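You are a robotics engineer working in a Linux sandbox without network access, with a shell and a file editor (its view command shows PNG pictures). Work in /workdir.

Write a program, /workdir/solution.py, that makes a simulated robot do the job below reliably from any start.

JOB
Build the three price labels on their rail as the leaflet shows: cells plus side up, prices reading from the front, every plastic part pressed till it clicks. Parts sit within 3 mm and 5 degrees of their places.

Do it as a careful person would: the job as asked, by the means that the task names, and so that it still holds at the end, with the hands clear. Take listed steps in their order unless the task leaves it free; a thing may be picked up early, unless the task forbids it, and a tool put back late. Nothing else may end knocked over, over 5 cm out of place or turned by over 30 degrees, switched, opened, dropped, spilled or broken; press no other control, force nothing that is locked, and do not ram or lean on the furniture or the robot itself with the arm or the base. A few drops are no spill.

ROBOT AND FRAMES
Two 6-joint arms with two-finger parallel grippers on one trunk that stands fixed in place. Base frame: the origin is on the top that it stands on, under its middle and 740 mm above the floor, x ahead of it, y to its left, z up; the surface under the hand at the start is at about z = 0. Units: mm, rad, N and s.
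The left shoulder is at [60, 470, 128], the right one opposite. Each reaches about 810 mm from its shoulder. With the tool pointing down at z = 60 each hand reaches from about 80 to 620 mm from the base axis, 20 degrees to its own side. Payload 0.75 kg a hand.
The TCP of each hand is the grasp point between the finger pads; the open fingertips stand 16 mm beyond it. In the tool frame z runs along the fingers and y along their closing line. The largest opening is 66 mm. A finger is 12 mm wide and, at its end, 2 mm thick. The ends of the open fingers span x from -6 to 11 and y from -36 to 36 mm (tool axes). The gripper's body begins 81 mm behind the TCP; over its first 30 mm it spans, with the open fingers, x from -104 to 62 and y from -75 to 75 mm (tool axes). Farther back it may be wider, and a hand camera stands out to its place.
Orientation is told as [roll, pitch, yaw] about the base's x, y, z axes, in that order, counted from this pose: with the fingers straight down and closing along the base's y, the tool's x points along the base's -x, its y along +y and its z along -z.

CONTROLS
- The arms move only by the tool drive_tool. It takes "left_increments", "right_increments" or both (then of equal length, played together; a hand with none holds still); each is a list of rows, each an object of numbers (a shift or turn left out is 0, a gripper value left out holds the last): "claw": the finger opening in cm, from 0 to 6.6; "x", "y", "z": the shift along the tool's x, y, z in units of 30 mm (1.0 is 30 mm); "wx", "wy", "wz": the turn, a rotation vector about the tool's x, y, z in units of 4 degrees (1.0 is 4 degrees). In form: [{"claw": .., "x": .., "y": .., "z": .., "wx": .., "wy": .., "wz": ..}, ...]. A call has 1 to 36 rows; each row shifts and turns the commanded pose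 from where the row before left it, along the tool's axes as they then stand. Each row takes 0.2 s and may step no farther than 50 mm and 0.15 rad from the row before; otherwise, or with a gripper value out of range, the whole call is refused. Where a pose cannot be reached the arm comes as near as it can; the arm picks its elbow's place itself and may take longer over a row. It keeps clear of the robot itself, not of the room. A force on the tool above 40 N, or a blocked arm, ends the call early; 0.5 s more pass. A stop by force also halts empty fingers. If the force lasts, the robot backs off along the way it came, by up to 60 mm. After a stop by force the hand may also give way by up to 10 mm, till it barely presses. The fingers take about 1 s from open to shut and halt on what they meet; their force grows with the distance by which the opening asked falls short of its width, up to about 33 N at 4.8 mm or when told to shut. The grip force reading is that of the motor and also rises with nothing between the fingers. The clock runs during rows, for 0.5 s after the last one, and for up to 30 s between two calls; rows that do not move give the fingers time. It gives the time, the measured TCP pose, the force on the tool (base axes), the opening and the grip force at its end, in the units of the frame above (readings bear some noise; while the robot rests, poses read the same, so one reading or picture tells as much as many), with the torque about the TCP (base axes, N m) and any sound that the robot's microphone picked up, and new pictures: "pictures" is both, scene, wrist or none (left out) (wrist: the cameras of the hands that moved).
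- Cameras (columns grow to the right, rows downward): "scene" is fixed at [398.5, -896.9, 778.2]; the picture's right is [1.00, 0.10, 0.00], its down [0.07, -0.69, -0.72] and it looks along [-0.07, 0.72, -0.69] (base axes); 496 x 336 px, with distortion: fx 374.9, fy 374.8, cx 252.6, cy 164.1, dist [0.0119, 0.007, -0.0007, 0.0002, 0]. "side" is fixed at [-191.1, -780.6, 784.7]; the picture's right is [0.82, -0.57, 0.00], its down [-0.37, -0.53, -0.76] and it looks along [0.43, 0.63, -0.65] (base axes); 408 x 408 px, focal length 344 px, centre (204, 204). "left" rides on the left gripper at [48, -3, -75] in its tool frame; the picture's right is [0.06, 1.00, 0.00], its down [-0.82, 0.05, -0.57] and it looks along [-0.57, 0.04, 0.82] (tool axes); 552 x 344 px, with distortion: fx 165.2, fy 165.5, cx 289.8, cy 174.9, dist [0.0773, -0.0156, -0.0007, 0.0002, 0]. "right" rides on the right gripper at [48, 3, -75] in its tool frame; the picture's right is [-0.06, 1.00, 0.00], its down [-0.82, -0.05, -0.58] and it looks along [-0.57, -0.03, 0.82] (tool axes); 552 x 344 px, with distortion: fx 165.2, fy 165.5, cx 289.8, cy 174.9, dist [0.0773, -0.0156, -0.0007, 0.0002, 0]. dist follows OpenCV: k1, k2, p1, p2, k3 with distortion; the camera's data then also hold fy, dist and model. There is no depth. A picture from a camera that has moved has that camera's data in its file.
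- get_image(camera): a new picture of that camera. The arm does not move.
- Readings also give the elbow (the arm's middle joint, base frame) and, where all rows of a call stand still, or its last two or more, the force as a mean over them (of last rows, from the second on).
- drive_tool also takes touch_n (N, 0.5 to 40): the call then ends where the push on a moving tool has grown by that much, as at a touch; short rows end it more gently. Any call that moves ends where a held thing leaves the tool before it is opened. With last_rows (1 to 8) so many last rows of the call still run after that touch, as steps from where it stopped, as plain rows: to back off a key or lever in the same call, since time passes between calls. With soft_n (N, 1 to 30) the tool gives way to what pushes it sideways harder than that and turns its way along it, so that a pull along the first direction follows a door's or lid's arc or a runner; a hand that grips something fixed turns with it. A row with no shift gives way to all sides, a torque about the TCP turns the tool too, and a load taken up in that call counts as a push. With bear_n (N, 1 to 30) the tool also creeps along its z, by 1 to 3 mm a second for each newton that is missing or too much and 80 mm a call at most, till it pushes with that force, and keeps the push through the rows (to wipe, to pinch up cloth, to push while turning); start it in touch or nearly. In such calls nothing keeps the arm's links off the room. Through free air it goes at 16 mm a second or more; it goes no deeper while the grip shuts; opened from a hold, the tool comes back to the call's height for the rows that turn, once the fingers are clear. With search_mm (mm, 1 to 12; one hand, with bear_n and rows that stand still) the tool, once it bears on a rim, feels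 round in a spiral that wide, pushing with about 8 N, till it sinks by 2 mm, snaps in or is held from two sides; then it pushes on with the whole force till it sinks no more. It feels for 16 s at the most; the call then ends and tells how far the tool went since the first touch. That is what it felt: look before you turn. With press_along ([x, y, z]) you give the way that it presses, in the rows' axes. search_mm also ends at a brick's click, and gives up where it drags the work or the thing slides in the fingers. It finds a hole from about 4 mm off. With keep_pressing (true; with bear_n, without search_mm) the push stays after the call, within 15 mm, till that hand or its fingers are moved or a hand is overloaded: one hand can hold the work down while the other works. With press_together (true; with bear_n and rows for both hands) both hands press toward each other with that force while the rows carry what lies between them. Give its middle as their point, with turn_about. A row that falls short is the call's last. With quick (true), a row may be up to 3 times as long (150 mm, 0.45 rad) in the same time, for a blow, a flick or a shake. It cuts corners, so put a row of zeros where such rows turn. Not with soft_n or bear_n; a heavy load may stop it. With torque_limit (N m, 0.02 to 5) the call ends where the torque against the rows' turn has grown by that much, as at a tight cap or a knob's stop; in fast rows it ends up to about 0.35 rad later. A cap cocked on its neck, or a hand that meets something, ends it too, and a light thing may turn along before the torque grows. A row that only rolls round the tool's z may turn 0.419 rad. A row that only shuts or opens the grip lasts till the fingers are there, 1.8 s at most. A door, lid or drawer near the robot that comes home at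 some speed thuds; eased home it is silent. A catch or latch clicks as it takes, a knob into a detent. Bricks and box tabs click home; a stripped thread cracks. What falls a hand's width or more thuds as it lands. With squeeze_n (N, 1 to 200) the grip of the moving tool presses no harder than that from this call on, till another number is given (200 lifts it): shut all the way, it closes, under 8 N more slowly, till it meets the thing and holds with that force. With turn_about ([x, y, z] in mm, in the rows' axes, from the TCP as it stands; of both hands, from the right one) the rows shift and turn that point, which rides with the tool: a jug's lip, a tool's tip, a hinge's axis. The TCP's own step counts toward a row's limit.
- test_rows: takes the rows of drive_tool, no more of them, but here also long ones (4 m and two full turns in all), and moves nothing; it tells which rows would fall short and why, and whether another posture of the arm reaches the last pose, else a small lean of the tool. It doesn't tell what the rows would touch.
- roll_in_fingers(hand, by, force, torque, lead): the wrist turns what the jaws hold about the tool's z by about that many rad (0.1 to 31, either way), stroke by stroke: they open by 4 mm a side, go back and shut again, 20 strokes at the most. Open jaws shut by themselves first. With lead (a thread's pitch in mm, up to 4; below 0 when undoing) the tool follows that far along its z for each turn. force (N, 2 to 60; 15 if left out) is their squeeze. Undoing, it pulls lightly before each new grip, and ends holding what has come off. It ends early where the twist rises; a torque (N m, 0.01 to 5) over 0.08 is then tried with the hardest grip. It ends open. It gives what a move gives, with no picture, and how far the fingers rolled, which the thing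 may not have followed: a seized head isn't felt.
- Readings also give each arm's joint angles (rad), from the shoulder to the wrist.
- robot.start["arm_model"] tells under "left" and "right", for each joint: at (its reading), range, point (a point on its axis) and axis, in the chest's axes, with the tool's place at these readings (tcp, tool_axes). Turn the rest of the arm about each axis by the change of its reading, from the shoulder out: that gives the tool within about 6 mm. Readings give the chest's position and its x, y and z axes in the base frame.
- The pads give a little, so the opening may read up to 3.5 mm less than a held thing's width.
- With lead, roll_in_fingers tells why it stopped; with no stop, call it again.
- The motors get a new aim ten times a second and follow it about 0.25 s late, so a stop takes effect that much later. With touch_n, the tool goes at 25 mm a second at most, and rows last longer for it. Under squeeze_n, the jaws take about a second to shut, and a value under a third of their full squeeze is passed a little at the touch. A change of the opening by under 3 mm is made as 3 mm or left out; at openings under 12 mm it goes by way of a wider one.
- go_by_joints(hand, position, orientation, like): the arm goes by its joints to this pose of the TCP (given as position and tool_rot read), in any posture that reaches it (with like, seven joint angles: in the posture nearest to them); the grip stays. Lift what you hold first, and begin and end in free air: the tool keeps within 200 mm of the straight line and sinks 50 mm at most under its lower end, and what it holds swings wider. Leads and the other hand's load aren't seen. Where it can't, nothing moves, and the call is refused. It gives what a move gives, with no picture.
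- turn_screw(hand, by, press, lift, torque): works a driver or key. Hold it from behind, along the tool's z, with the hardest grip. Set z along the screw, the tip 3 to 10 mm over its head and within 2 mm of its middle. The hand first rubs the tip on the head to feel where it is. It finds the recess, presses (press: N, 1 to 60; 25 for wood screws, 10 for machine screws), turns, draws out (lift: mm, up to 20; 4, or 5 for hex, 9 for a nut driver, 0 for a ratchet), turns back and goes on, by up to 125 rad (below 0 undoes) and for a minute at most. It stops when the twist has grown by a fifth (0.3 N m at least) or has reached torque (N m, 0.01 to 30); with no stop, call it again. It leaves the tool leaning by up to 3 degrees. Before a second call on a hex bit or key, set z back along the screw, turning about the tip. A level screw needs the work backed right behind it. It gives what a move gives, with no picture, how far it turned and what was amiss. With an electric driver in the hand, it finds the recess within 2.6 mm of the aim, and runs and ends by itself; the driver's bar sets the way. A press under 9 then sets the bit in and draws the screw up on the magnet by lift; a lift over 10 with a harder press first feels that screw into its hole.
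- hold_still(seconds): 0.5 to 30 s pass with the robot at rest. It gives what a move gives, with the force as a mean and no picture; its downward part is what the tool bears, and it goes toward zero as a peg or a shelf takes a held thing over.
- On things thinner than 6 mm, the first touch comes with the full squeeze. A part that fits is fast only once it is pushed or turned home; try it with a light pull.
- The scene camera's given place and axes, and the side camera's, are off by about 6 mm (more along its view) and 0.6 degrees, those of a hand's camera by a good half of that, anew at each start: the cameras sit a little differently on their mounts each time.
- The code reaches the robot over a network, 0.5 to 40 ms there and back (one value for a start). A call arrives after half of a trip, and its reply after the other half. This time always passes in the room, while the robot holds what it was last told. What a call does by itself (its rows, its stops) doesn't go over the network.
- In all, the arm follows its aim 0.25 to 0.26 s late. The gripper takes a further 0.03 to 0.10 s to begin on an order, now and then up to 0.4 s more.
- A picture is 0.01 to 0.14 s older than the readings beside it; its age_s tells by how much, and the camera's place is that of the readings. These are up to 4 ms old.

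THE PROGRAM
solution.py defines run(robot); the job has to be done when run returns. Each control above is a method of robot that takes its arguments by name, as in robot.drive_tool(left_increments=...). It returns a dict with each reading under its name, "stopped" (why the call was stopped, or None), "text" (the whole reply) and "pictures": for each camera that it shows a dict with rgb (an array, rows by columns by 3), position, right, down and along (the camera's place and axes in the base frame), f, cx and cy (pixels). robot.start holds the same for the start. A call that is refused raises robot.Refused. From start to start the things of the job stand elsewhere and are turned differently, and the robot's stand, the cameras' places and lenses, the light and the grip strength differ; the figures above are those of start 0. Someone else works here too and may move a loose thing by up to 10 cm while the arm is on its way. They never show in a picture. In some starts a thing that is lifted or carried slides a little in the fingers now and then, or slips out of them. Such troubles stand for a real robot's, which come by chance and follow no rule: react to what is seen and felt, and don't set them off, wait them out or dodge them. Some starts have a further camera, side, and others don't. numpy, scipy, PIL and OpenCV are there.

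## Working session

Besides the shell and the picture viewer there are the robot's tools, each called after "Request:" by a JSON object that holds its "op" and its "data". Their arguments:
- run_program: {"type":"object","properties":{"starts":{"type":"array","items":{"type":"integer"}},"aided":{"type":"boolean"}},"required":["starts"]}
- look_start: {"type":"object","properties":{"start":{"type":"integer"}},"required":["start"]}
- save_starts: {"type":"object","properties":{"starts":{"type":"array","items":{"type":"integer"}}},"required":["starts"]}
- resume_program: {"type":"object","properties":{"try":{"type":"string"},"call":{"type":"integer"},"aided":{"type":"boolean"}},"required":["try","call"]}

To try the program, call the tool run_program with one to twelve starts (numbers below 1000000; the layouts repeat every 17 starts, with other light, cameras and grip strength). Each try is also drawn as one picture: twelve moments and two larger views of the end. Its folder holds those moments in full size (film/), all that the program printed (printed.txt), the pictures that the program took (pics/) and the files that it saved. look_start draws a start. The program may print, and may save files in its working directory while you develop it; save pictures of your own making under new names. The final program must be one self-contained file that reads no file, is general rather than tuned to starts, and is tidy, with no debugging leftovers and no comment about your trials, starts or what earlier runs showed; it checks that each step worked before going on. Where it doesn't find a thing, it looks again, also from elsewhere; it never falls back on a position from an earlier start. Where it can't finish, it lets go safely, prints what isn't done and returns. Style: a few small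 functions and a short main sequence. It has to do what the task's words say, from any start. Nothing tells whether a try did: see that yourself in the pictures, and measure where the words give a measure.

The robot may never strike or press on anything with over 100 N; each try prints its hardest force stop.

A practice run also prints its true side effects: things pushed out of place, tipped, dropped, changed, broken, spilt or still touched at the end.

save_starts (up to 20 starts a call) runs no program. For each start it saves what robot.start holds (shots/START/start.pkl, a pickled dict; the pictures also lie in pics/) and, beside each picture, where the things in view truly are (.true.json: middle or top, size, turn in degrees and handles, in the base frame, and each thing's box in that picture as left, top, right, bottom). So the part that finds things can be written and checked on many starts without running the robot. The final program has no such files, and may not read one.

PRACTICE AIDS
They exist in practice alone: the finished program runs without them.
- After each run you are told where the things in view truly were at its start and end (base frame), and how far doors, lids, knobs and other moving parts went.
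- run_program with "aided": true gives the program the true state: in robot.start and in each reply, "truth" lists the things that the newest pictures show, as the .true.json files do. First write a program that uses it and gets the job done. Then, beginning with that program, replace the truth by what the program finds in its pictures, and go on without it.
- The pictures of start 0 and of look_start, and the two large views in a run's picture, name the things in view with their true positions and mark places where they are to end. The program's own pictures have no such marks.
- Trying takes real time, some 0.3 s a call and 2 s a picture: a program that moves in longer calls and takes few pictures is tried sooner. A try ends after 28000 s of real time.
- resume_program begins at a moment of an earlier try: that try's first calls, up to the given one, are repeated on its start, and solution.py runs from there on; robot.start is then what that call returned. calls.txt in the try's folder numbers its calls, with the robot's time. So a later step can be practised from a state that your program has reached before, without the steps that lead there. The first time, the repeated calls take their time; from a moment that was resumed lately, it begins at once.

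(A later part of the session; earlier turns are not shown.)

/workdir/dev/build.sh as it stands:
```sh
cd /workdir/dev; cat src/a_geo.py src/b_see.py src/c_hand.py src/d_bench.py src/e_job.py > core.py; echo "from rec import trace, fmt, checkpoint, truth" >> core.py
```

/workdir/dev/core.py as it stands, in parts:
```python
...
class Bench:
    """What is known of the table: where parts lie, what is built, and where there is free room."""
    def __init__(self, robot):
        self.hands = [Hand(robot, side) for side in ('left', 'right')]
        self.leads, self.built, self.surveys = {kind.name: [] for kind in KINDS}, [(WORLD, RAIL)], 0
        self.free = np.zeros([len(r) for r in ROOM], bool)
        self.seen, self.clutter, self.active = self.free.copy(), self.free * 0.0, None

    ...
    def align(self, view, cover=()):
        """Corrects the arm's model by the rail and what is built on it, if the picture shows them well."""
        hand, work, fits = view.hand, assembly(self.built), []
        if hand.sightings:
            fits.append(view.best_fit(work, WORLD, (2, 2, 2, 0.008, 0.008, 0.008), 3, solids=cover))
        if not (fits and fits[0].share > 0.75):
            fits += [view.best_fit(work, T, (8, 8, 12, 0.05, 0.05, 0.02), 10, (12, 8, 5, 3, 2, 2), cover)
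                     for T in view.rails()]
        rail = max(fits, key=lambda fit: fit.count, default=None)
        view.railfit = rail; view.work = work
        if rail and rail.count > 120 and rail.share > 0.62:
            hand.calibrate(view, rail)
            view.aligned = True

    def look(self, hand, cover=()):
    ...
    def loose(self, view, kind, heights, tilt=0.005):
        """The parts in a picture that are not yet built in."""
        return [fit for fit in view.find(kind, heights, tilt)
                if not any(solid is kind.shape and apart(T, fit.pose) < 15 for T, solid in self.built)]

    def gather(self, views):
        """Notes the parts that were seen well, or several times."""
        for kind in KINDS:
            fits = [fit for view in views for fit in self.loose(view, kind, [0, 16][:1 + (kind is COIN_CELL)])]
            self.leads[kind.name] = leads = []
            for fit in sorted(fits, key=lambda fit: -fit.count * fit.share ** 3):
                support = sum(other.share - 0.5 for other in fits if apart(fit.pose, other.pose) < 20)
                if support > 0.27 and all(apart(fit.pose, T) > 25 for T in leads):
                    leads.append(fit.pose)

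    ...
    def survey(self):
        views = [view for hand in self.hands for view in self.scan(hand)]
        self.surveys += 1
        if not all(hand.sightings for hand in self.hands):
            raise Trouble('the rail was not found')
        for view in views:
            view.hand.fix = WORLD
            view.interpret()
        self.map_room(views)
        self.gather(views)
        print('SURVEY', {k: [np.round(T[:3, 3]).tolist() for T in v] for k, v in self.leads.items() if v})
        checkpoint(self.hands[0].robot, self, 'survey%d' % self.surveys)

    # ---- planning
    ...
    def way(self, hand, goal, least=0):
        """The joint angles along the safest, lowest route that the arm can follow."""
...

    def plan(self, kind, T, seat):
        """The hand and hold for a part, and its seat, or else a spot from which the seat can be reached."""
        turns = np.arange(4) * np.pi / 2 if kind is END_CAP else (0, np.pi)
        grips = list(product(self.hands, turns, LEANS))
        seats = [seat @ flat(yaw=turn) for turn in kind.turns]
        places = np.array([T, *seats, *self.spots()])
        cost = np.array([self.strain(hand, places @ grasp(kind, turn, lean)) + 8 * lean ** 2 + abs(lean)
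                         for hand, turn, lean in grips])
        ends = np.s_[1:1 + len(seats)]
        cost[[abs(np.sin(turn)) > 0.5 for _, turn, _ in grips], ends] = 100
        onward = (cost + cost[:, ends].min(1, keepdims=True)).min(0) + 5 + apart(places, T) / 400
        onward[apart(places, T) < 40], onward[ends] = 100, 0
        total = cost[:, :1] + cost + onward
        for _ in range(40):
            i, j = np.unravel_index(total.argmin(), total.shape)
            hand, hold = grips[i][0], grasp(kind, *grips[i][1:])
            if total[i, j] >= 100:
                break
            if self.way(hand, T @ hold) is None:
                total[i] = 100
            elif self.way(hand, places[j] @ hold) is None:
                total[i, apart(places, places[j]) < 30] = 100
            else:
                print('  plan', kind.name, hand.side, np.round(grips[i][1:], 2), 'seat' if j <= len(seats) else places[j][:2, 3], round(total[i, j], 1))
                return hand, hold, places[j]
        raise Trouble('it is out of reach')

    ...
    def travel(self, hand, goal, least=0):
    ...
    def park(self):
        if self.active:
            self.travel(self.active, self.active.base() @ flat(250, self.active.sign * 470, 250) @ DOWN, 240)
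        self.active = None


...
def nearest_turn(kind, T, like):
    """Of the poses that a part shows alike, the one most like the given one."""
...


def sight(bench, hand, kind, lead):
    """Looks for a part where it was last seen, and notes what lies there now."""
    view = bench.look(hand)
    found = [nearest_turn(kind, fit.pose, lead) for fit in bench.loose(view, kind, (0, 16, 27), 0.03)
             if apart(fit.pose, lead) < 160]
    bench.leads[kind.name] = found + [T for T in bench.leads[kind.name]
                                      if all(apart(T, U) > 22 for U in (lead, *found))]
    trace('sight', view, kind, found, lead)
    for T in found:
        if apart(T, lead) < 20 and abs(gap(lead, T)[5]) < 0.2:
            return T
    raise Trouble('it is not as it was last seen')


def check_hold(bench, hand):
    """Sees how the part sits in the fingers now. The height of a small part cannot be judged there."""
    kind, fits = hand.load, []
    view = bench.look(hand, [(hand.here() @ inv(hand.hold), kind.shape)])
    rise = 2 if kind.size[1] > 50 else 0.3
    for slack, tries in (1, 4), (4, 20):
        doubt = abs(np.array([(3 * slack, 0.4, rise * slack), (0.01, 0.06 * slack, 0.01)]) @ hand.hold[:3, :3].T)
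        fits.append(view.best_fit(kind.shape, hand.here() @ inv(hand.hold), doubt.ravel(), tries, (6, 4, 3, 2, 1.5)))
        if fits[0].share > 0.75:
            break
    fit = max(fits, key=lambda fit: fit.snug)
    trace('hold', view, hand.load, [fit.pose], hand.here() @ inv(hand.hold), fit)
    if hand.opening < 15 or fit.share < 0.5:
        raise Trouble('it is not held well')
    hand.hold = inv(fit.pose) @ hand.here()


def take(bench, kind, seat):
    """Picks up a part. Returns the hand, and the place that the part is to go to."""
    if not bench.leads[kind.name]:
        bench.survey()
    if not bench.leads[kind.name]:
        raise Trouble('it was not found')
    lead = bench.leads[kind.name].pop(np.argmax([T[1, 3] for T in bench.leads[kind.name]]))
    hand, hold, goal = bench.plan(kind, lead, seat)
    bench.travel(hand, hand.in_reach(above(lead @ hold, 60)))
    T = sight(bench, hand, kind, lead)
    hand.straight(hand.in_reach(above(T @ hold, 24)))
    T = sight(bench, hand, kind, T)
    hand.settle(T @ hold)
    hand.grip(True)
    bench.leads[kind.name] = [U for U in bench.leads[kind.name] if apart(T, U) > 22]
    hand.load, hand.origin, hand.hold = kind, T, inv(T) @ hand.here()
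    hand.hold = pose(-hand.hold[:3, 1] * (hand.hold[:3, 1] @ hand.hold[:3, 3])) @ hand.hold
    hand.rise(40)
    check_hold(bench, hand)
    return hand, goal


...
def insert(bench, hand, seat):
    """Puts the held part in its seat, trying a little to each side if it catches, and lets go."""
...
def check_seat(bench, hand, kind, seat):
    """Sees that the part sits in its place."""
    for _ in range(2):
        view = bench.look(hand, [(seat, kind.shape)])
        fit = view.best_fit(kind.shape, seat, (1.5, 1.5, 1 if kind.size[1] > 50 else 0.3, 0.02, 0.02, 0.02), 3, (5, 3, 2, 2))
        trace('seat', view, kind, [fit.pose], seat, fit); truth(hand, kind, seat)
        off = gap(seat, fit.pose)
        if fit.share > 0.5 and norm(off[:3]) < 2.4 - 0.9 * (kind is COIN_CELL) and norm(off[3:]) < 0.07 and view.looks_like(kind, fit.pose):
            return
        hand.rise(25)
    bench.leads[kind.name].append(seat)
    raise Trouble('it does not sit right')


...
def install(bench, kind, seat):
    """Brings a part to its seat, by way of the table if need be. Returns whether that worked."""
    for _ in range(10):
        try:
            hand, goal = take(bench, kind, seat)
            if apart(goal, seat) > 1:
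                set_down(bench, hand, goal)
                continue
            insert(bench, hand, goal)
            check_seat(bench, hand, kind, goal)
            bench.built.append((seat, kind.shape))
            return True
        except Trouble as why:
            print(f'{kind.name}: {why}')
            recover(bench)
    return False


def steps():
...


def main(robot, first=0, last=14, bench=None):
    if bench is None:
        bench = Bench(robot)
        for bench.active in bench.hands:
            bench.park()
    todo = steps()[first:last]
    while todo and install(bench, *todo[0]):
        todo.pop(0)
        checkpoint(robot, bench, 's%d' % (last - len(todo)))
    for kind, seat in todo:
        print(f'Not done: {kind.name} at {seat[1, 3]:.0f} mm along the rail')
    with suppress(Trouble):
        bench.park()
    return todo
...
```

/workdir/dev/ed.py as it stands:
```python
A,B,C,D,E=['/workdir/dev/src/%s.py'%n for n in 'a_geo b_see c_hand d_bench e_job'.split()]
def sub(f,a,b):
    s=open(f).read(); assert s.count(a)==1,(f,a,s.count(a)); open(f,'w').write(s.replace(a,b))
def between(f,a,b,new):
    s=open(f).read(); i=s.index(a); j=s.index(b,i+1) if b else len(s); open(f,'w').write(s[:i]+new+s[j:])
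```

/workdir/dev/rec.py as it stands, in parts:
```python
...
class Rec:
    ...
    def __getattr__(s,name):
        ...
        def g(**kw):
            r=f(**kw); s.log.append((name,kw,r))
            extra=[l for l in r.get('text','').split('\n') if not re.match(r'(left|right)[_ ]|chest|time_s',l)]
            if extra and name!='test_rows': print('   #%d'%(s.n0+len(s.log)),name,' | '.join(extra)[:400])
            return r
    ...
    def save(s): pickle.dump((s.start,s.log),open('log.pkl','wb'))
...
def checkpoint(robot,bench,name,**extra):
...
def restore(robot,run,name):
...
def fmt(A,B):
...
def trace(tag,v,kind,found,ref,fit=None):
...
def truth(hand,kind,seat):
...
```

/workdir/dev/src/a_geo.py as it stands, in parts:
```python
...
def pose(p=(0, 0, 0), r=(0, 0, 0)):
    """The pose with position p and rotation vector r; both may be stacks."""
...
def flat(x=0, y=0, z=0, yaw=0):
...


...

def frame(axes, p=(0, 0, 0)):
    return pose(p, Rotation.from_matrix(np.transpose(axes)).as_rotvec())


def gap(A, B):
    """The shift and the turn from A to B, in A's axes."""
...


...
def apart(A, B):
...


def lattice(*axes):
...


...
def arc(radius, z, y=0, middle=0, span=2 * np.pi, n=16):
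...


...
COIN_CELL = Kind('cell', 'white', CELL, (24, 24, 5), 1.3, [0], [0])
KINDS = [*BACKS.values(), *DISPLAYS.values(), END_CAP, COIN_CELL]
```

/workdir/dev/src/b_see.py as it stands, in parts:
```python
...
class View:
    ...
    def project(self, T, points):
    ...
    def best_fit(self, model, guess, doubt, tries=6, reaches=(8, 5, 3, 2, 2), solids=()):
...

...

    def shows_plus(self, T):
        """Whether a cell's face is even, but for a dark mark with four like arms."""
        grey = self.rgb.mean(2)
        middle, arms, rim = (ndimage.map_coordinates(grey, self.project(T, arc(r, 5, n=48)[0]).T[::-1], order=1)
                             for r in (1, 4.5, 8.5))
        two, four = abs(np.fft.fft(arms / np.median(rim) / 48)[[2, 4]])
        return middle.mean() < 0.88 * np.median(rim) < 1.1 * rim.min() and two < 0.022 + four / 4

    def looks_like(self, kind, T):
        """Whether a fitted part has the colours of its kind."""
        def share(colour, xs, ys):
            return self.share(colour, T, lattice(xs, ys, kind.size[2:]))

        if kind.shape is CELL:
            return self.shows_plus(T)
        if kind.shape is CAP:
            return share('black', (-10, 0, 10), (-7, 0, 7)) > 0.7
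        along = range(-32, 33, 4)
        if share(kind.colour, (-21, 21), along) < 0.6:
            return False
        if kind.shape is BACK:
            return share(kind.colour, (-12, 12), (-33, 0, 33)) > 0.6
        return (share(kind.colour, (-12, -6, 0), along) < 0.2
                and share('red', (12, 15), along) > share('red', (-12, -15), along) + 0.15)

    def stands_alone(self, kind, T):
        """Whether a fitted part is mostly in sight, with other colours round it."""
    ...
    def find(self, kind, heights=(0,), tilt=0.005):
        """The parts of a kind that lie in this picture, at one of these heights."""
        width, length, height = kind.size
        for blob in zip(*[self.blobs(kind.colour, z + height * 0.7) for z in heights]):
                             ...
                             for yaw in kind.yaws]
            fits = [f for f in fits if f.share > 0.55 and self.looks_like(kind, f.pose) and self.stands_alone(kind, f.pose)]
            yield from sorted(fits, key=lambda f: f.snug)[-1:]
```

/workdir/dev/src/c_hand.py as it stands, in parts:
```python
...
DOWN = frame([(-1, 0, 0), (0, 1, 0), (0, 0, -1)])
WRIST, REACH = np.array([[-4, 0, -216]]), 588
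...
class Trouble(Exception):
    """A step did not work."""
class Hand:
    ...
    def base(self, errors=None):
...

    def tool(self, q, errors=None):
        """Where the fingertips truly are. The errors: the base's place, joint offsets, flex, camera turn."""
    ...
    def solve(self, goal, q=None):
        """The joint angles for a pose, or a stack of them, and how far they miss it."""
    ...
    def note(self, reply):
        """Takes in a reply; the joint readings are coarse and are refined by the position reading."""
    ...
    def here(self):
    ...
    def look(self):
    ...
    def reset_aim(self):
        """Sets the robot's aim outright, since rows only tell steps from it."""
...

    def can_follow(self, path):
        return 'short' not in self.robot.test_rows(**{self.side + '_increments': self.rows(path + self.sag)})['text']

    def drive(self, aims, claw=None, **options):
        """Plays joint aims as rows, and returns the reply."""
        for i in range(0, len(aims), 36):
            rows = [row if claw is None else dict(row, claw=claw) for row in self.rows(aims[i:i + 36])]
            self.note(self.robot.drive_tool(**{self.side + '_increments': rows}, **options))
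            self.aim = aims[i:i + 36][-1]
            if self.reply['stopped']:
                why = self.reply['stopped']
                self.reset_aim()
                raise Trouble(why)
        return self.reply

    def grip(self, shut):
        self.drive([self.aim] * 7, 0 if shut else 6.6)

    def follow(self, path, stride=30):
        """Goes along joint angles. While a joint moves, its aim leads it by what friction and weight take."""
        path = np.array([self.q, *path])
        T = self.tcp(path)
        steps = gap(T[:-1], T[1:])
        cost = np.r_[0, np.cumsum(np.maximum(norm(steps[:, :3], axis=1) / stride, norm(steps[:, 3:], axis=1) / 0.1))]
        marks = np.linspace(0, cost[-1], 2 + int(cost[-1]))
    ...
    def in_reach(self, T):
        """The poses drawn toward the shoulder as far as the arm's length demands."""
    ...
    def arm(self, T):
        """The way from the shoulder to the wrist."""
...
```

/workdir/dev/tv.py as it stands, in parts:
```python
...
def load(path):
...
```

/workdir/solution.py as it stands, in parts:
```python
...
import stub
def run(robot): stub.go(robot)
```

View /workdir/v/a.png

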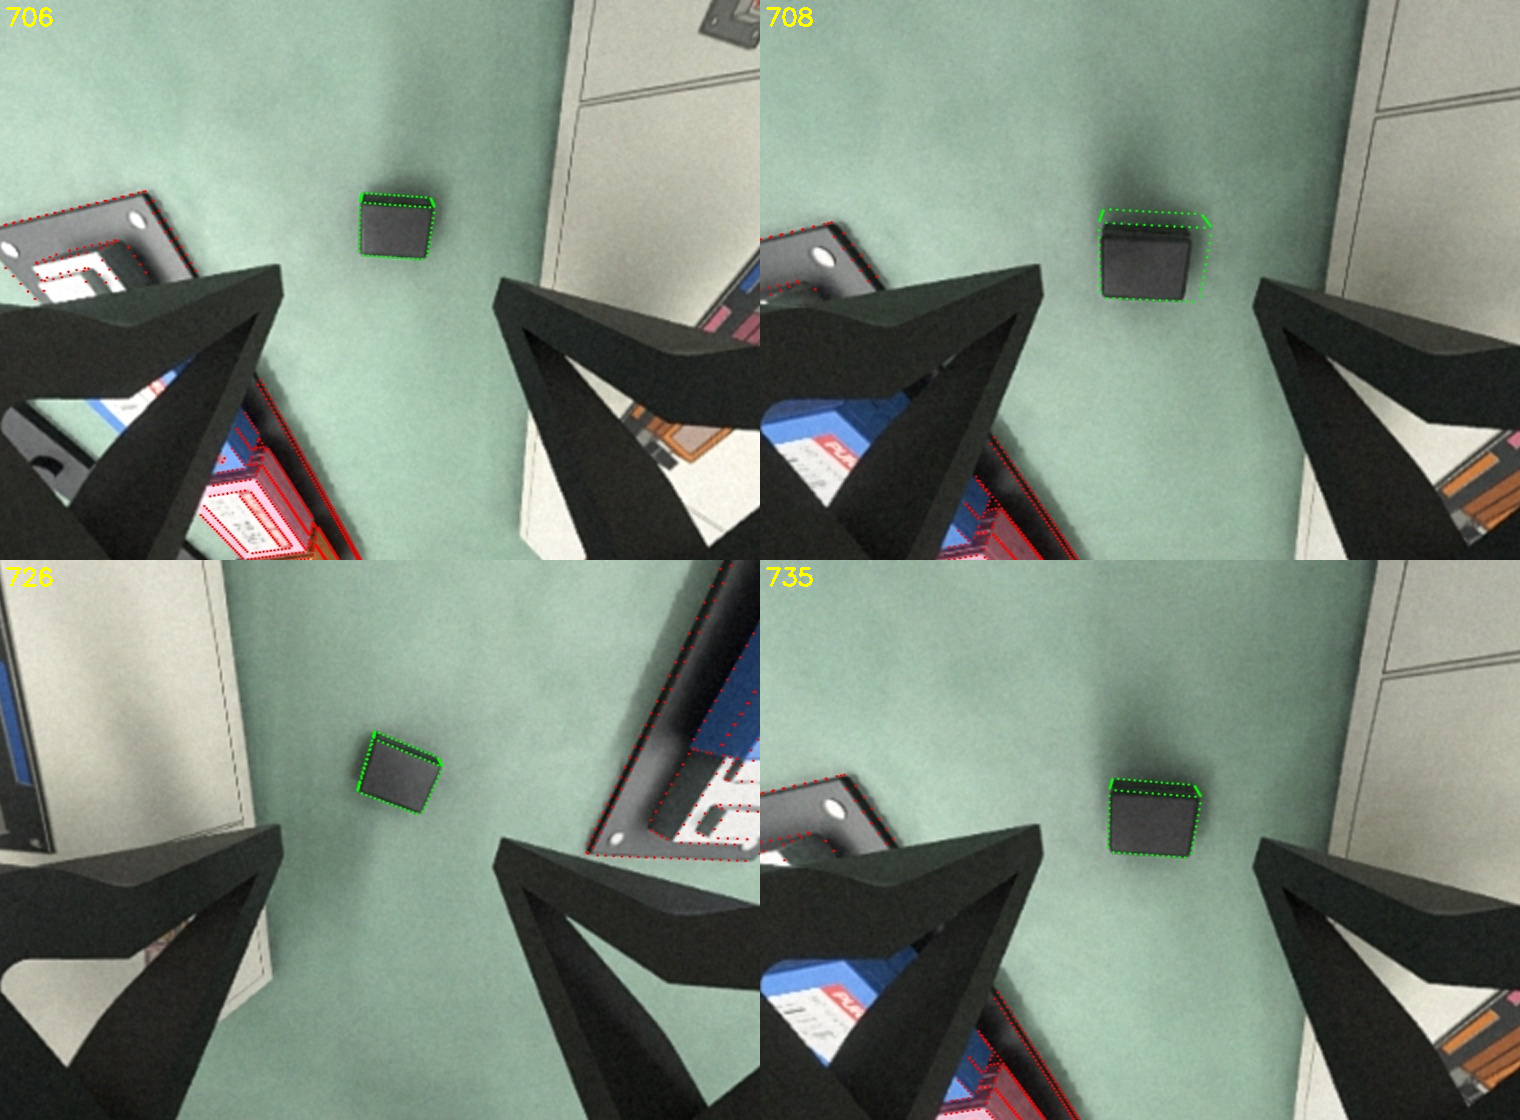

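```bash
cd /workdir; cat > /tmp/e.py <<'E'
import sys; sys.path.insert(0,'/workdir/dev')
from ed import *
sub(B,"""            fits = [f for f in fits if f.share > 0.55 and self.looks_like(kind, f.pose) and self.stands_alone(kind, f.pose)]
            yield from sorted(fits, key=lambda f: f.snug)[-1:]
""","""            fits.sort(key=lambda fit: -fit.snug)
            yield from [fit for fit in fits if fit.snug > 0.8 * fits[0].snug and fit.share > 0.55
                        and self.looks_like(kind, fit.pose) and self.stands_alone(kind, fit.pose)][:1]
""")
sub(A,'''def frame(axes''','''def level(T):
    return flat(*T[:3, 3], np.arctan2(T[1, 0], T[0, 0]))


def frame(axes''')
E
python /tmp/e.py; sh dev/build.sh; cat > /tmp/a.py <<'E'
import sys,glob; sys.path.insert(0,'/workdir/dev')
from tv import *
from rec import fmt
for f in sorted(glob.glob('/workdir/runs/029*/t*.pkl')):
    tag,kn=pickle.load(open(f,'rb'))[:2]
    if tag=='hold': continue
    v=load(f); kind=[k for k in KINDS if k.name==v.kind][0]
    ref=level(v.ref)
    fit=v.best_fit(kind.shape,ref,(3,3,1.5,.01,.01,.04),6)
    s=''
    if kind is COIN_CELL:
        grey=v.rgb.mean(2); T=fit.pose
        middle, arms, rim = (ndimage.map_coordinates(grey, v.project(T, arc(r, 5, n=48)[0]).T[::-1], order=1) for r in (1, 4.5, 8.5))
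        m=np.median(rim); sp=abs(np.fft.fft(arms/m/48))
        s='mid %.2f rimmin %.2f p15 %.2f two %.3f four %.3f'%(middle.mean()/m,rim.min()/m,np.percentile(rim,15)/m,sp[2],sp[4])
    print(f[18:-4],tag,kn[:9].ljust(9),fmt(ref,fit.pose),'%.2f %.2f %d'%(fit.share,fit.snug,fit.count),int(v.looks_like(kind,fit.pose)),s)
E
python /tmp/a.py > /tmp/o.txt; wc -l /tmp/o.txt; awk '{print}' /tmp/o.txt | sed 's/start//; s/  */ /g' | awk '/cell/{print $1,$2,$(NF-13),$(NF-10),$(NF-8),$(NF-6),$(NF-4),$(NF-2),$NF}' | column -c 200 | head -40; grep -v cell /tmp/o.txt | grep sight | sed 's/start//; s/  */ /g'
```

```text
157 /tmp/o.txt
1/t0090 sight blue back [-0.76 -0.42 0.8 0.07 0.03 0.26] 0.88 0.57 245 1 
1/t0092 sight blue back [ 0.31 0.41 -0.83 0.2 0.26 -0.08] 0.91 0.55 253 1 
1/t0155 sight pink back [ 0.27 -2.21 -1.81 -0.17 -0.02 0.02] 0.87 0.64 251 1 
1/t0157 sight pink back [ 0.35 0.02 0.64 -0.09 -0.04 0. ] 0.90 0.65 262 1 
1/t0194 sight orange ba [ 0.35 1.02 0.75 0.1 -0.02 0.19] 0.91 0.62 256 1 
1/t0196 sight orange ba [ 0.15 -0.37 0.1 0.24 -0.03 -0. ] 0.90 0.71 237 1 
1/t0234 sight orange ba [0.36 0.81 0.26 0.17 0.03 0.18] 0.94 0.67 272 1 
1/t0236 sight orange ba [-0.52 -0.67 0.91 0.14 0.14 -0.02] 0.92 0.65 267 1 
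1/t0585 sight blue disp [ 0.02 -0.98 -0.55 -0.19 -0.05 -0.28] 0.98 0.69 179 1 
1/t0587 sight blue disp [-0.39 -0.1 0.9 -0.49 -0.12 0.23] 0.85 0.57 155 1 
1/t0620 sight pink disp [ 1.02 -1.02 -2.43 0.05 -0.06 0.16] 1.00 0.77 204 1 
1/t0622 sight pink disp [-0.13 0.26 -0.09 -0.09 -0.12 -0.04] 0.99 0.73 201 1 
1/t0663 sight orange di [-0.49 1.12 -1.26 0.19 -0.17 -0.04] 1.00 0.72 204 1 
1/t0665 sight orange di [ 0.21 -0.71 0.33 0.27 -0.3 -0.15] 0.97 0.64 198 1 
1/t0706 sight end cap [-0.68 -1.2 -0.89 -0.23 0. -0.38] 0.82 0.64 64 1 
1/t0708 sight end cap [ 0.07 0.21 -0.22 -0.29 0.04 0.43] 0.82 0.62 64 1 
1/t0726 sight end cap [1.05 0.81 0.17 0.01 0.04 0.58] 0.60 0.37 47 0 
1/t0733 sight end cap [ 0.18 -0.04 0.75 0.29 -0.02 -0.17] 0.83 0.62 65 1 
1/t0735 sight end cap [-0.18 -0.18 -0.45 0.09 0.02 -0.99] 0.82 0.62 64 1 
1/t0783 sight end cap [ 5.11 -0.14 -1.15 -0.28 0. -0.01] 1.00 0.69 78 1 
1/t0785 sight end cap [-0.09 0.47 -0.67 -0.42 -0.06 -0.03] 1.00 0.69 78 1 
2/t0090 sight blue back [-0.6 -2.26 -0.03 -0.32 0.08 -0.18] 0.91 0.57 265 1 
2/t0092 sight blue back [-0.4 2.03 2.56 -0.08 0.18 0.49] 0.89 0.59 257 1 
2/t0143 sight pink back [ 0.83 0.18 -0.27 0.42 -0.14 0. ] 0.88 0.59 251 1 
2/t0145 sight pink back [-0.15 -1.23 0.43 0.56 -0.02 0.3 ] 0.81 0.52 236 1 
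2/t0213 sight pink back [ 0.48 1.45 0.83 0.32 -0.09 0.1 ] 0.88 0.59 251 1 
2/t0215 sight pink back [ 0.08 -1.09 0.45 0.45 -0.09 0.14] 0.84 0.55 244 1 
2/t0283 sight pink back [ 0.47 -0.65 0.9 0.28 -0.09 0.01] 0.88 0.62 227 1 
2/t0285 sight pink back [ 0.04 -1.11 0.09 0.48 -0.08 0.09] 0.84 0.54 243 1 
2/t0353 sight pink back [-2.42 -1.76 0.11 -0.14 -0.09 0.12] 0.91 0.69 252 1 
2/t0355 sight pink back [ 0.16 -0.13 0.01 -0.06 -0.07 -0.06] 0.92 0.62 257 1 
2/t0409 sight orange ba [-1.35 0.77 -0.61 -0.02 -0.04 -0.04] 0.90 0.66 237 1 
2/t0411 sight orange ba [ 0.02 -0.02 0.06 0.07 0.02 -0.07] 0.87 0.59 214 1 
3/t0090 sight blue back [-0.75 0.03 0.13 0.04 0.03 0.56] 0.89 0.54 270 1 
3/t0092 sight blue back [ 0.28 0.9 1.49 0.5 0.14 -0.44] 0.88 0.61 254 1 
3/t0137 sight pink back [-0.75 -0.07 -0.61 -0.14 0.05 0.02] 0.84 0.64 243 1 
3/t0139 sight pink back [ 1.31 -0.17 1.09 0.25 0.14 -0.39] 0.89 0.62 259 1 
3/t0183 sight orange ba [-0.65 -0.7 1.02 0.45 -0.06 0.08] 0.91 0.67 278 1 
3/t0185 sight orange ba [-0.11 -0.05 -0.13 0.46 -0.05 0.1 ] 0.91 0.64 265 1 
3/t0220 sight orange ba [ 2.48 -0.62 2.4 0.16 -0.03 -0.04] 0.87 0.60 265 1 
3/t0222 sight orange ba [ 0.06 -0.18 -0.11 0.12 0.07 0.04] 0.88 0.60 254 1 
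4/t0090 sight blue back [ 0.31 0.04 -1.38 0.67 -0.05 0.05] 0.94 0.61 263 1 
4/t0092 sight blue back [-0.07 -0.37 1.11 0.59 0.04 -0.38] 0.87 0.56 251 1 
4/t0135 sight pink back [-0.17 0.1 0.17 0.18 -0.05 -0.14] 0.96 0.67 267 1 
4/t0137 sight pink back [ 0.03 0.26 0.23 0.5 -0.09 -0.13] 0.92 0.65 256 1 
4/t0168 sight orange ba [-1.79 1.18 0.21 0.18 -0.08 -0.11] 0.86 0.65 250 1 
4/t0170 sight orange ba [ 0.48 -0.13 -0.47 0.22 -0.17 0.23] 0.91 0.66 263 1 
4/t0526 sight blue disp [-0.29 -1.19 -2.21 -0.04 -0.15 0.41] 0.99 0.62 202 1 
4/t0528 sight blue disp [ 0.13 0.49 1.3 -0.13 -0.13 0.03] 0.94 0.51 192 1 
4/t0574 sight blue disp [ 0.42 -0.86 -0.74 -0.13 -0.04 -0.2 ] 0.98 0.69 182 1 
4/t0576 sight blue disp [-0.57 0.16 0.6 -0.32 -0.22 0.16] 0.97 0.68 197 1 
4/t0620 sight pink disp [ 0.56 1.3 -0.55 0.2 -0.13 0.12] 0.89 0.65 182 1 
4/t0622 sight pink disp [-0.32 -0.29 -0.05 0.34 -0.2 0.08] 0.94 0.66 191 1 
4/t0678 sight orange di [-0.21 1.22 -0.88 -0.01 -0.01 -0.02] 1.00 0.85 184 1 
4/t0680 sight orange di [-0.11 -0.18 0.78 -0.06 -0.05 -0.04] 1.00 0.81 184 1 
4/t0725 sight end cap [-0.34 -0.46 -0.82 0.32 0.01 -0.03] 1.00 0.72 78 1 
4/t0727 sight end cap [-0.65 -0.52 -0.17 0.42 -0.07 0.05] 1.00 0.69 78 1 
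4/t0775 sight end cap [-0.24 0.95 -1.21 0. -0.02 -0.95] 0.83 0.43 64 1 
4/t0777 sight end cap [-0.24 0.95 -0.84 -0.02 -0.02 0.5 ] 0.83 0.61 65 1 bash: column: command not found
```

```bash
cd /workdir; grep cell /tmp/o.txt | sed 's/start//; s/\[.*\]//; s/  */ /g; s/mid //; s/rimmin //; s/p15 //;s/two //; s/four //; s/ cell//' | paste - - | head -60
```

```text
1/t0309 sight 1.00 0.83 48 1 0.46 0.98 0.99 0.013 0.078	1/t0311 sight 1.00 0.91 48 1 0.35 0.91 0.94 0.008 0.125
1/t0349 seat 1.00 0.89 48 1 0.36 0.92 0.93 0.009 0.122	1/t0355 sight 1.00 0.92 48 1 0.39 0.96 0.97 0.008 0.109
1/t0357 sight 1.00 0.88 48 1 0.37 0.94 0.99 0.003 0.121	1/t0400 seat 1.00 0.91 48 1 0.37 0.92 0.94 0.006 0.116
1/t0409 sight 1.00 0.93 48 1 0.39 0.93 0.94 0.002 0.118	1/t0411 sight 1.00 0.86 48 1 0.35 0.93 0.95 0.009 0.131
1/t0448 seat 1.00 0.81 48 1 0.35 0.81 0.83 0.009 0.120	1/t0454 sight 1.00 0.93 48 1 0.38 0.95 0.96 0.004 0.118
1/t0456 sight 1.00 0.93 48 1 0.35 0.95 0.97 0.007 0.124	1/t0494 seat 1.00 0.86 48 1 0.36 0.82 0.84 0.010 0.123
1/t0500 sight 1.00 0.96 48 1 0.37 0.91 0.93 0.004 0.113	1/t0502 sight 1.00 0.86 48 1 0.36 0.94 0.96 0.004 0.130
1/t0539 seat 1.00 0.82 48 1 0.36 0.85 0.87 0.002 0.118	1/t0545 sight 1.00 0.95 48 1 0.37 0.92 0.93 0.003 0.118
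1/t0547 sight 1.00 0.89 48 1 0.36 0.94 0.95 0.002 0.127	1/t0579 seat 1.00 0.90 48 1 0.35 0.86 0.88 0.006 0.122
2/t0451 sight 1.00 0.94 48 1 0.40 0.93 0.94 0.003 0.096	2/t0453 sight 1.00 0.92 48 1 0.37 0.94 0.96 0.006 0.112
2/t0499 seat 1.00 0.81 48 1 0.39 0.84 0.85 0.005 0.090	2/t0505 sight 1.00 0.94 48 1 0.42 0.93 0.95 0.002 0.101
2/t0507 sight 1.00 0.93 48 1 0.35 0.93 0.96 0.005 0.113	2/t0543 seat 1.00 0.86 48 1 0.40 0.83 0.85 0.007 0.105
2/t0549 sight 1.00 0.90 48 1 0.42 0.90 0.93 0.005 0.100	2/t0551 sight 1.00 0.89 48 1 0.38 0.91 0.93 0.004 0.119
2/t0585 seat 1.00 0.84 48 0 0.42 0.76 0.79 0.012 0.097	2/t0587 seat 1.00 0.91 48 1 0.46 0.88 0.91 0.006 0.084
2/t0593 sight 1.00 0.92 48 1 0.42 0.88 0.91 0.010 0.102	2/t0595 sight 1.00 0.93 48 1 0.37 0.95 0.97 0.004 0.117
2/t0629 seat 1.00 0.89 48 1 0.40 0.81 0.85 0.007 0.097	2/t0635 sight 1.00 0.96 48 1 0.39 0.86 0.88 0.004 0.097
2/t0637 sight 1.00 0.90 48 1 0.38 0.92 0.97 0.005 0.118	2/t0673 seat 1.00 0.88 48 1 0.42 0.82 0.85 0.007 0.091
2/t0691 sight 1.00 0.96 48 1 0.40 0.88 0.91 0.007 0.093	2/t0693 sight 1.00 0.92 48 1 0.37 0.85 0.91 0.009 0.106
3/t0276 sight 1.00 0.90 48 1 0.41 0.95 0.96 0.009 0.092	3/t0278 sight 1.00 0.81 48 0 0.38 0.64 0.82 0.013 0.111
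3/t0284 sight 1.00 0.87 48 1 0.41 0.93 0.95 0.001 0.094	3/t0286 sight 1.00 0.80 48 0 0.36 0.61 0.79 0.018 0.116
3/t0292 sight 1.00 0.88 48 1 0.42 0.95 0.97 0.002 0.093	3/t0294 sight 1.00 0.92 48 0 0.38 0.74 0.88 0.010 0.111
3/t0300 sight 1.00 0.88 48 1 0.43 0.94 0.95 0.009 0.087	3/t0302 sight 1.00 0.85 48 0 0.36 0.69 0.85 0.017 0.107
3/t0308 sight 1.00 0.93 48 1 0.41 0.97 0.99 0.002 0.084	3/t0310 sight 1.00 0.88 48 0 0.36 0.70 0.89 0.013 0.111
3/t0316 sight 1.00 0.91 48 1 0.42 0.92 0.95 0.001 0.096	3/t0318 sight 1.00 0.85 48 0 0.34 0.63 0.79 0.015 0.111
3/t0324 sight 1.00 0.89 48 1 0.40 0.88 0.91 0.001 0.101	3/t0326 sight 1.00 0.90 48 0 0.38 0.78 0.94 0.008 0.104
3/t0332 sight 1.00 0.87 48 1 0.41 0.91 0.93 0.009 0.098	3/t0334 sight 1.00 0.86 48 0 0.36 0.66 0.82 0.008 0.111
3/t0388 sight 0.58 0.40 28 0 2.86 0.33 0.53 0.156 0.107	3/t0390 sight 1.00 0.90 48 0 0.37 0.77 0.91 0.019 0.107
3/t0396 sight 1.00 0.87 48 1 0.40 0.91 0.93 0.005 0.094	3/t0398 sight 1.00 0.89 48 0 0.36 0.60 0.83 0.019 0.115
4/t0213 sight 1.00 0.94 48 1 0.37 0.90 0.91 0.005 0.113	4/t0215 sight 1.00 0.90 48 1 0.33 0.85 0.88 0.013 0.129
4/t0250 seat 1.00 0.91 48 1 0.35 0.91 0.92 0.006 0.125	4/t0256 sight 1.00 0.95 48 1 0.35 0.87 0.92 0.004 0.114
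4/t0258 sight 1.00 0.81 48 1 0.32 0.84 0.90 0.002 0.121	4/t0301 seat 1.00 0.74 48 1 0.34 0.86 0.92 0.010 0.129
4/t0307 sight 1.00 0.95 48 1 0.36 0.90 0.93 0.003 0.114	4/t0309 sight 1.00 0.89 48 1 0.31 0.81 0.88 0.009 0.123
4/t0363 seat 1.00 0.89 48 1 0.34 0.90 0.92 0.007 0.124	4/t0369 sight 1.00 0.95 48 1 0.37 0.92 0.93 0.006 0.113
4/t0371 sight 1.00 0.84 48 1 0.31 0.81 0.84 0.011 0.116	4/t0411 seat 1.00 0.88 48 1 0.35 0.89 0.91 0.003 0.120
4/t0420 sight 1.00 0.89 48 1 0.41 0.92 0.93 0.007 0.097	4/t0422 sight 1.00 0.94 48 1 0.34 0.93 0.96 0.010 0.114
4/t0457 seat 1.00 0.86 48 0 0.40 0.79 0.82 0.004 0.102	4/t0459 seat 1.00 0.94 48 1 0.40 0.82 0.85 0.004 0.093
4/t0465 sight 1.00 0.95 48 1 0.41 0.89 0.93 0.006 0.099	4/t0467 sight 1.00 0.93 48 1 0.37 0.94 0.97 0.008 0.114
4/t0518 seat 1.00 0.84 48 0 0.37 0.78 0.82 0.002 0.104	4/t0520 seat 1.00 0.94 48 1 0.41 0.81 0.83 0.004 0.097
```

```bash
cd /workdir; cat > /tmp/e.py <<'E'
import sys; sys.path.insert(0,'/workdir/dev')
from ed import *
between(B,'    def shows_plus','    def looks_like','''    def shows_plus(self, T):
        """Whether a cell's face has a dark mark with four like arms, or, from afar, nothing but a dark middle."""
        grey = self.rgb.mean(2) + 1
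        middle, arms, rim = (ndimage.map_coordinates(grey, self.project(T, arc(r, 5, n=48)[0]).T[::-1], order=1, cval=1)
                             for r in (1, 4.5, 8.5))
        face = np.median(rim)
        two, four = abs(np.fft.fft(arms / face / 48)[[2, 4]])
        return middle.mean() < 0.88 * face and two < 0.022 + four / 4 and (four > 0.06 or rim.min() > 0.8 * face)

''')
between(C,'    def can_follow','    def grip','''    def can_follow(self, path):
        return 'short' not in self.robot.test_rows(**{self.side + '_increments': self.rows(path + self.sag)})['text']

    def has_room(self, path):
        """Whether the arm can go down at the end of a path with some room to spare on all sides."""
        around = self.in_reach(pose(lattice((-7, 7), (-7, 7), (55, 30, 5))) @ self.tool(path[-1]))
        return self.can_follow(np.vstack([path[1::2], self.solve(around, np.tile(path[-1], (12, 1)))[0]]))

    def drive(self, aims, claw=None, **options):
        """Plays joint aims as rows, and returns the reply."""
        for i in range(0, len(aims), 36):
            rows = [row if claw is None else dict(row, claw=claw) for row in self.rows(aims[i:i + 36])]
            try:
                self.note(self.robot.drive_tool(**{self.side + '_increments': rows}, **options))
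                why = self.reply['stopped'] or 'out of reach' in self.reply['text'] and 'the arm fell short'
            except self.robot.Refused as refusal:
                why = refusal
            if why:
                self.reset_aim()
                raise Trouble(why)
            self.aim = aims[i:i + 36][-1]
        return self.reply

''')
sub(D,"        view.railfit = rail; view.work = work\n","        view.railfit = rail; view.work = work  # dbg\n")
sub(D,"            view.aligned = True\n","            view.aligned = True  # dbg\n")
sub(D,"for k, v in self.leads.items() if v})\n","for k, v in self.leads.items() if v})  # dbg\n")
sub(D,"'survey%d' % self.surveys)\n","'survey%d' % self.surveys)  # dbg\n")
sub(D,"round(total[i, j], 1))\n","round(total[i, j], 1))  # dbg\n")
sub(D,"""        return [fit for fit in view.find(kind, heights, tilt)
                if not any(solid is kind.shape and apart(T, fit.pose) < 15 for T, solid in self.built)]""",
"""        return [fit for fit in view.find(kind, heights, tilt)
                if min(norm(hand.arm(fit.pose @ DOWN)) for hand in self.hands) < REACH + 150
                and not any(solid is kind.shape and apart(T, fit.pose) < 15 for T, solid in self.built)]""")
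sub(D,'''    def plan(self, kind, T, seat):
        """The hand and hold for a part, and its seat, or else a spot from which the seat can be reached."""''',
'''    def can_work(self, hand, goal):
        path = self.way(hand, goal)
        return path is not None and hand.has_room(path)

    def plan(self, kind, T, seat):
        """The hand and hold for a part, and its seat, or else a spot from which the seat can be reached."""''')
sub(D,"""                         for hand, turn, lean in grips])
""","""                         + self.tried.count((hand, turn, lean)) for hand, turn, lean in grips])
""")
sub(D,"if self.way(hand, T @ hold) is None:","if not self.can_work(hand, T @ hold):")
sub(D,"elif self.way(hand, places[j] @ hold) is None:","elif not self.can_work(hand, places[j] @ hold):")
sub(D,"                return hand, hold, places[j]","                self.tried.append(grips[i])\n                return hand, hold, places[j]")
sub(D,"self.seen, self.clutter, self.active = self.free.copy(), self.free * 0.0, None","self.seen, self.clutter, self.active, self.tried = self.free.copy(), self.free * 0.0, None, []")
sub(D,'''    def gather(self, views):''','''    def note(self, kind, gone, found=()):
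        """Puts the parts just found in place of what was known about their places and a former one."""
        self.leads[kind.name] = [*found, *(T for T in self.leads[kind.name]
                                           if all(apart(T, U) > 22 for U in (gone, *found)))]

    def gather(self, views):''')
between(E,'def sight','def check_hold','''def sight(bench, hand, kind, lead):
    """Sees a part where it was last seen, or else notes where such parts lie now."""
    view = bench.look(hand)
    fit = view.best_fit(kind.shape, level(lead), (3, 3, 1.5, 0.01, 0.01, 0.04))
    if fit.share > 0.72 and view.looks_like(kind, fit.pose):
        found = [fit.pose]
    else:
        print('  untracked', fmt(lead, fit.pose), fit.share, view.looks_like(kind, fit.pose))  # dbg
        found = [fit.pose for fit in bench.loose(view, kind, (0, 16, 27), 0.03) if apart(fit.pose, lead) < 160]
    found = [nearest_turn(kind, T, lead) for T in found]
    bench.note(kind, lead, found)
    trace('sight', view, kind, found, lead, fit)  # dbg
    for T in found:
        if apart(T, lead) < 20 and abs(gap(lead, T)[5]) < 0.2:
            return T
    raise Trouble('it is not as it was last seen')


''')
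sub(E,"    trace('hold', view, hand.load, [fit.pose], hand.here() @ inv(hand.hold), fit)\n","    trace('hold', view, hand.load, [fit.pose], hand.here() @ inv(hand.hold), fit)  # dbg\n")
sub(E,"""    lead = bench.leads[kind.name].pop(np.argmax([T[1, 3] for T in bench.leads[kind.name]]))
    hand, hold, goal = bench.plan(kind, lead, seat)
""","""    lead = max(bench.leads[kind.name], key=lambda T: T[1, 3])
    bench.note(kind, lead)
    hand, hold, goal = bench.plan(kind, lead, seat)
""")
sub(E,"    bench.leads[kind.name] = [U for U in bench.leads[kind.name] if apart(T, U) > 22]\n","    bench.note(kind, T)\n")
s=open(E).read()
import re
s=re.sub(r"(print\('  (lowered|pressed)'.*)\n",r"\1  # dbg\n",s)
s=s.replace("truth(hand, kind, seat)\n","truth(hand, kind, seat)  # dbg\n")
open(E,'w').write(s)
sub(E,'''Returns whether that worked."""
''','''Returns whether that worked."""
    bench.tried = []
''')
between(E,'def main(',None,'''def run(robot):
    bench, todo = Bench(robot), steps()
    bench, todo = getattr(robot, 'bench', None) or bench, todo[getattr(robot, 'step', 0):]  # dbg
    for bench.active in bench.hands * (not bench.surveys):
        bench.park()
    while todo and install(bench, *todo[0]):
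        todo.pop(0)
        checkpoint(robot, bench, 's%d' % (14 - len(todo)))  # dbg
    bench.park()
    for kind, seat in todo:
        print(f'Not done: {kind.name} at {seat[1, 3]:.0f} mm along the rail')
''')
sub(E,"    for bench.active in bench.hands * (not bench.surveys):\n        bench.park()\n","    for bench.active in bench.hands:\n        if bench.surveys: break  # dbg\n        bench.park()\n")
sub(D,"""        if self.active:
            self.travel(self.active, self.active.base() @ flat(250, self.active.sign * 470, 250) @ DOWN, 240)
        self.active = None""","""        if self.active:
            with suppress(Trouble):
                self.travel(self.active, self.active.base() @ flat(250, self.active.sign * 470, 250) @ DOWN, 240)
        self.active = None""")
E
python /tmp/e.py
cat > dev/build.sh <<'E'
cd /workdir/dev; cat src/a_geo.py src/b_see.py src/c_hand.py src/d_bench.py src/e_job.py > core.py; grep -v '# dbg$' core.py > final.py; echo "from rec import trace, fmt, checkpoint, truth" >> core.py
E
cat > dev/stub.py <<'E'
import sys,contextlib,traceback,time
sys.path.insert(0,'/workdir/dev')
import core
from rec import *
def go(robot,resume=None,step=0):
    R=Rec(robot); R.step=step; R.bench=None; t=time.process_time()
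    if resume: R.bench=restore(R,*resume)[0]; R.start=R.first
    with open('out.txt','w',buffering=1) as f, contextlib.redirect_stdout(f):
        try: core.run(R); res='end'
        except Exception: traceback.print_exc(file=f); res='CRASH '+traceback.format_exc()[-200:]
        finally: R.save()
    print(res,'cpu %.0f'%(time.process_time()-t),[l.strip()[:70] for l in open('out.txt') if l[0].isalpha() and ': ' in l and 'SURVEY' not in l][:8])
E
sed -i "s/if not re.match(r'(left|right)\[_ \]|chest|time_s',l)/if not re.match(r'(left|right)(_| joints)|chest|time_s',l)/" dev/rec.py; grep -n "re.match" dev/rec.py; sh dev/build.sh; python -m pyflakes dev/final.py 2>&1 | head; python -c "
import sys; sys.path.insert(0,'dev'); import final, core"; cat solution.py
```

```text
10:            extra=[l for l in r.get('text','').split('\n') if not re.match(r'(left|right)(_| joints)|chest|time_s',l)]
python3.13: No module named pyflakes
import sys
sys.path.insert(0,'/workdir/dev')
import stub
def run(robot): stub.go(robot)
```

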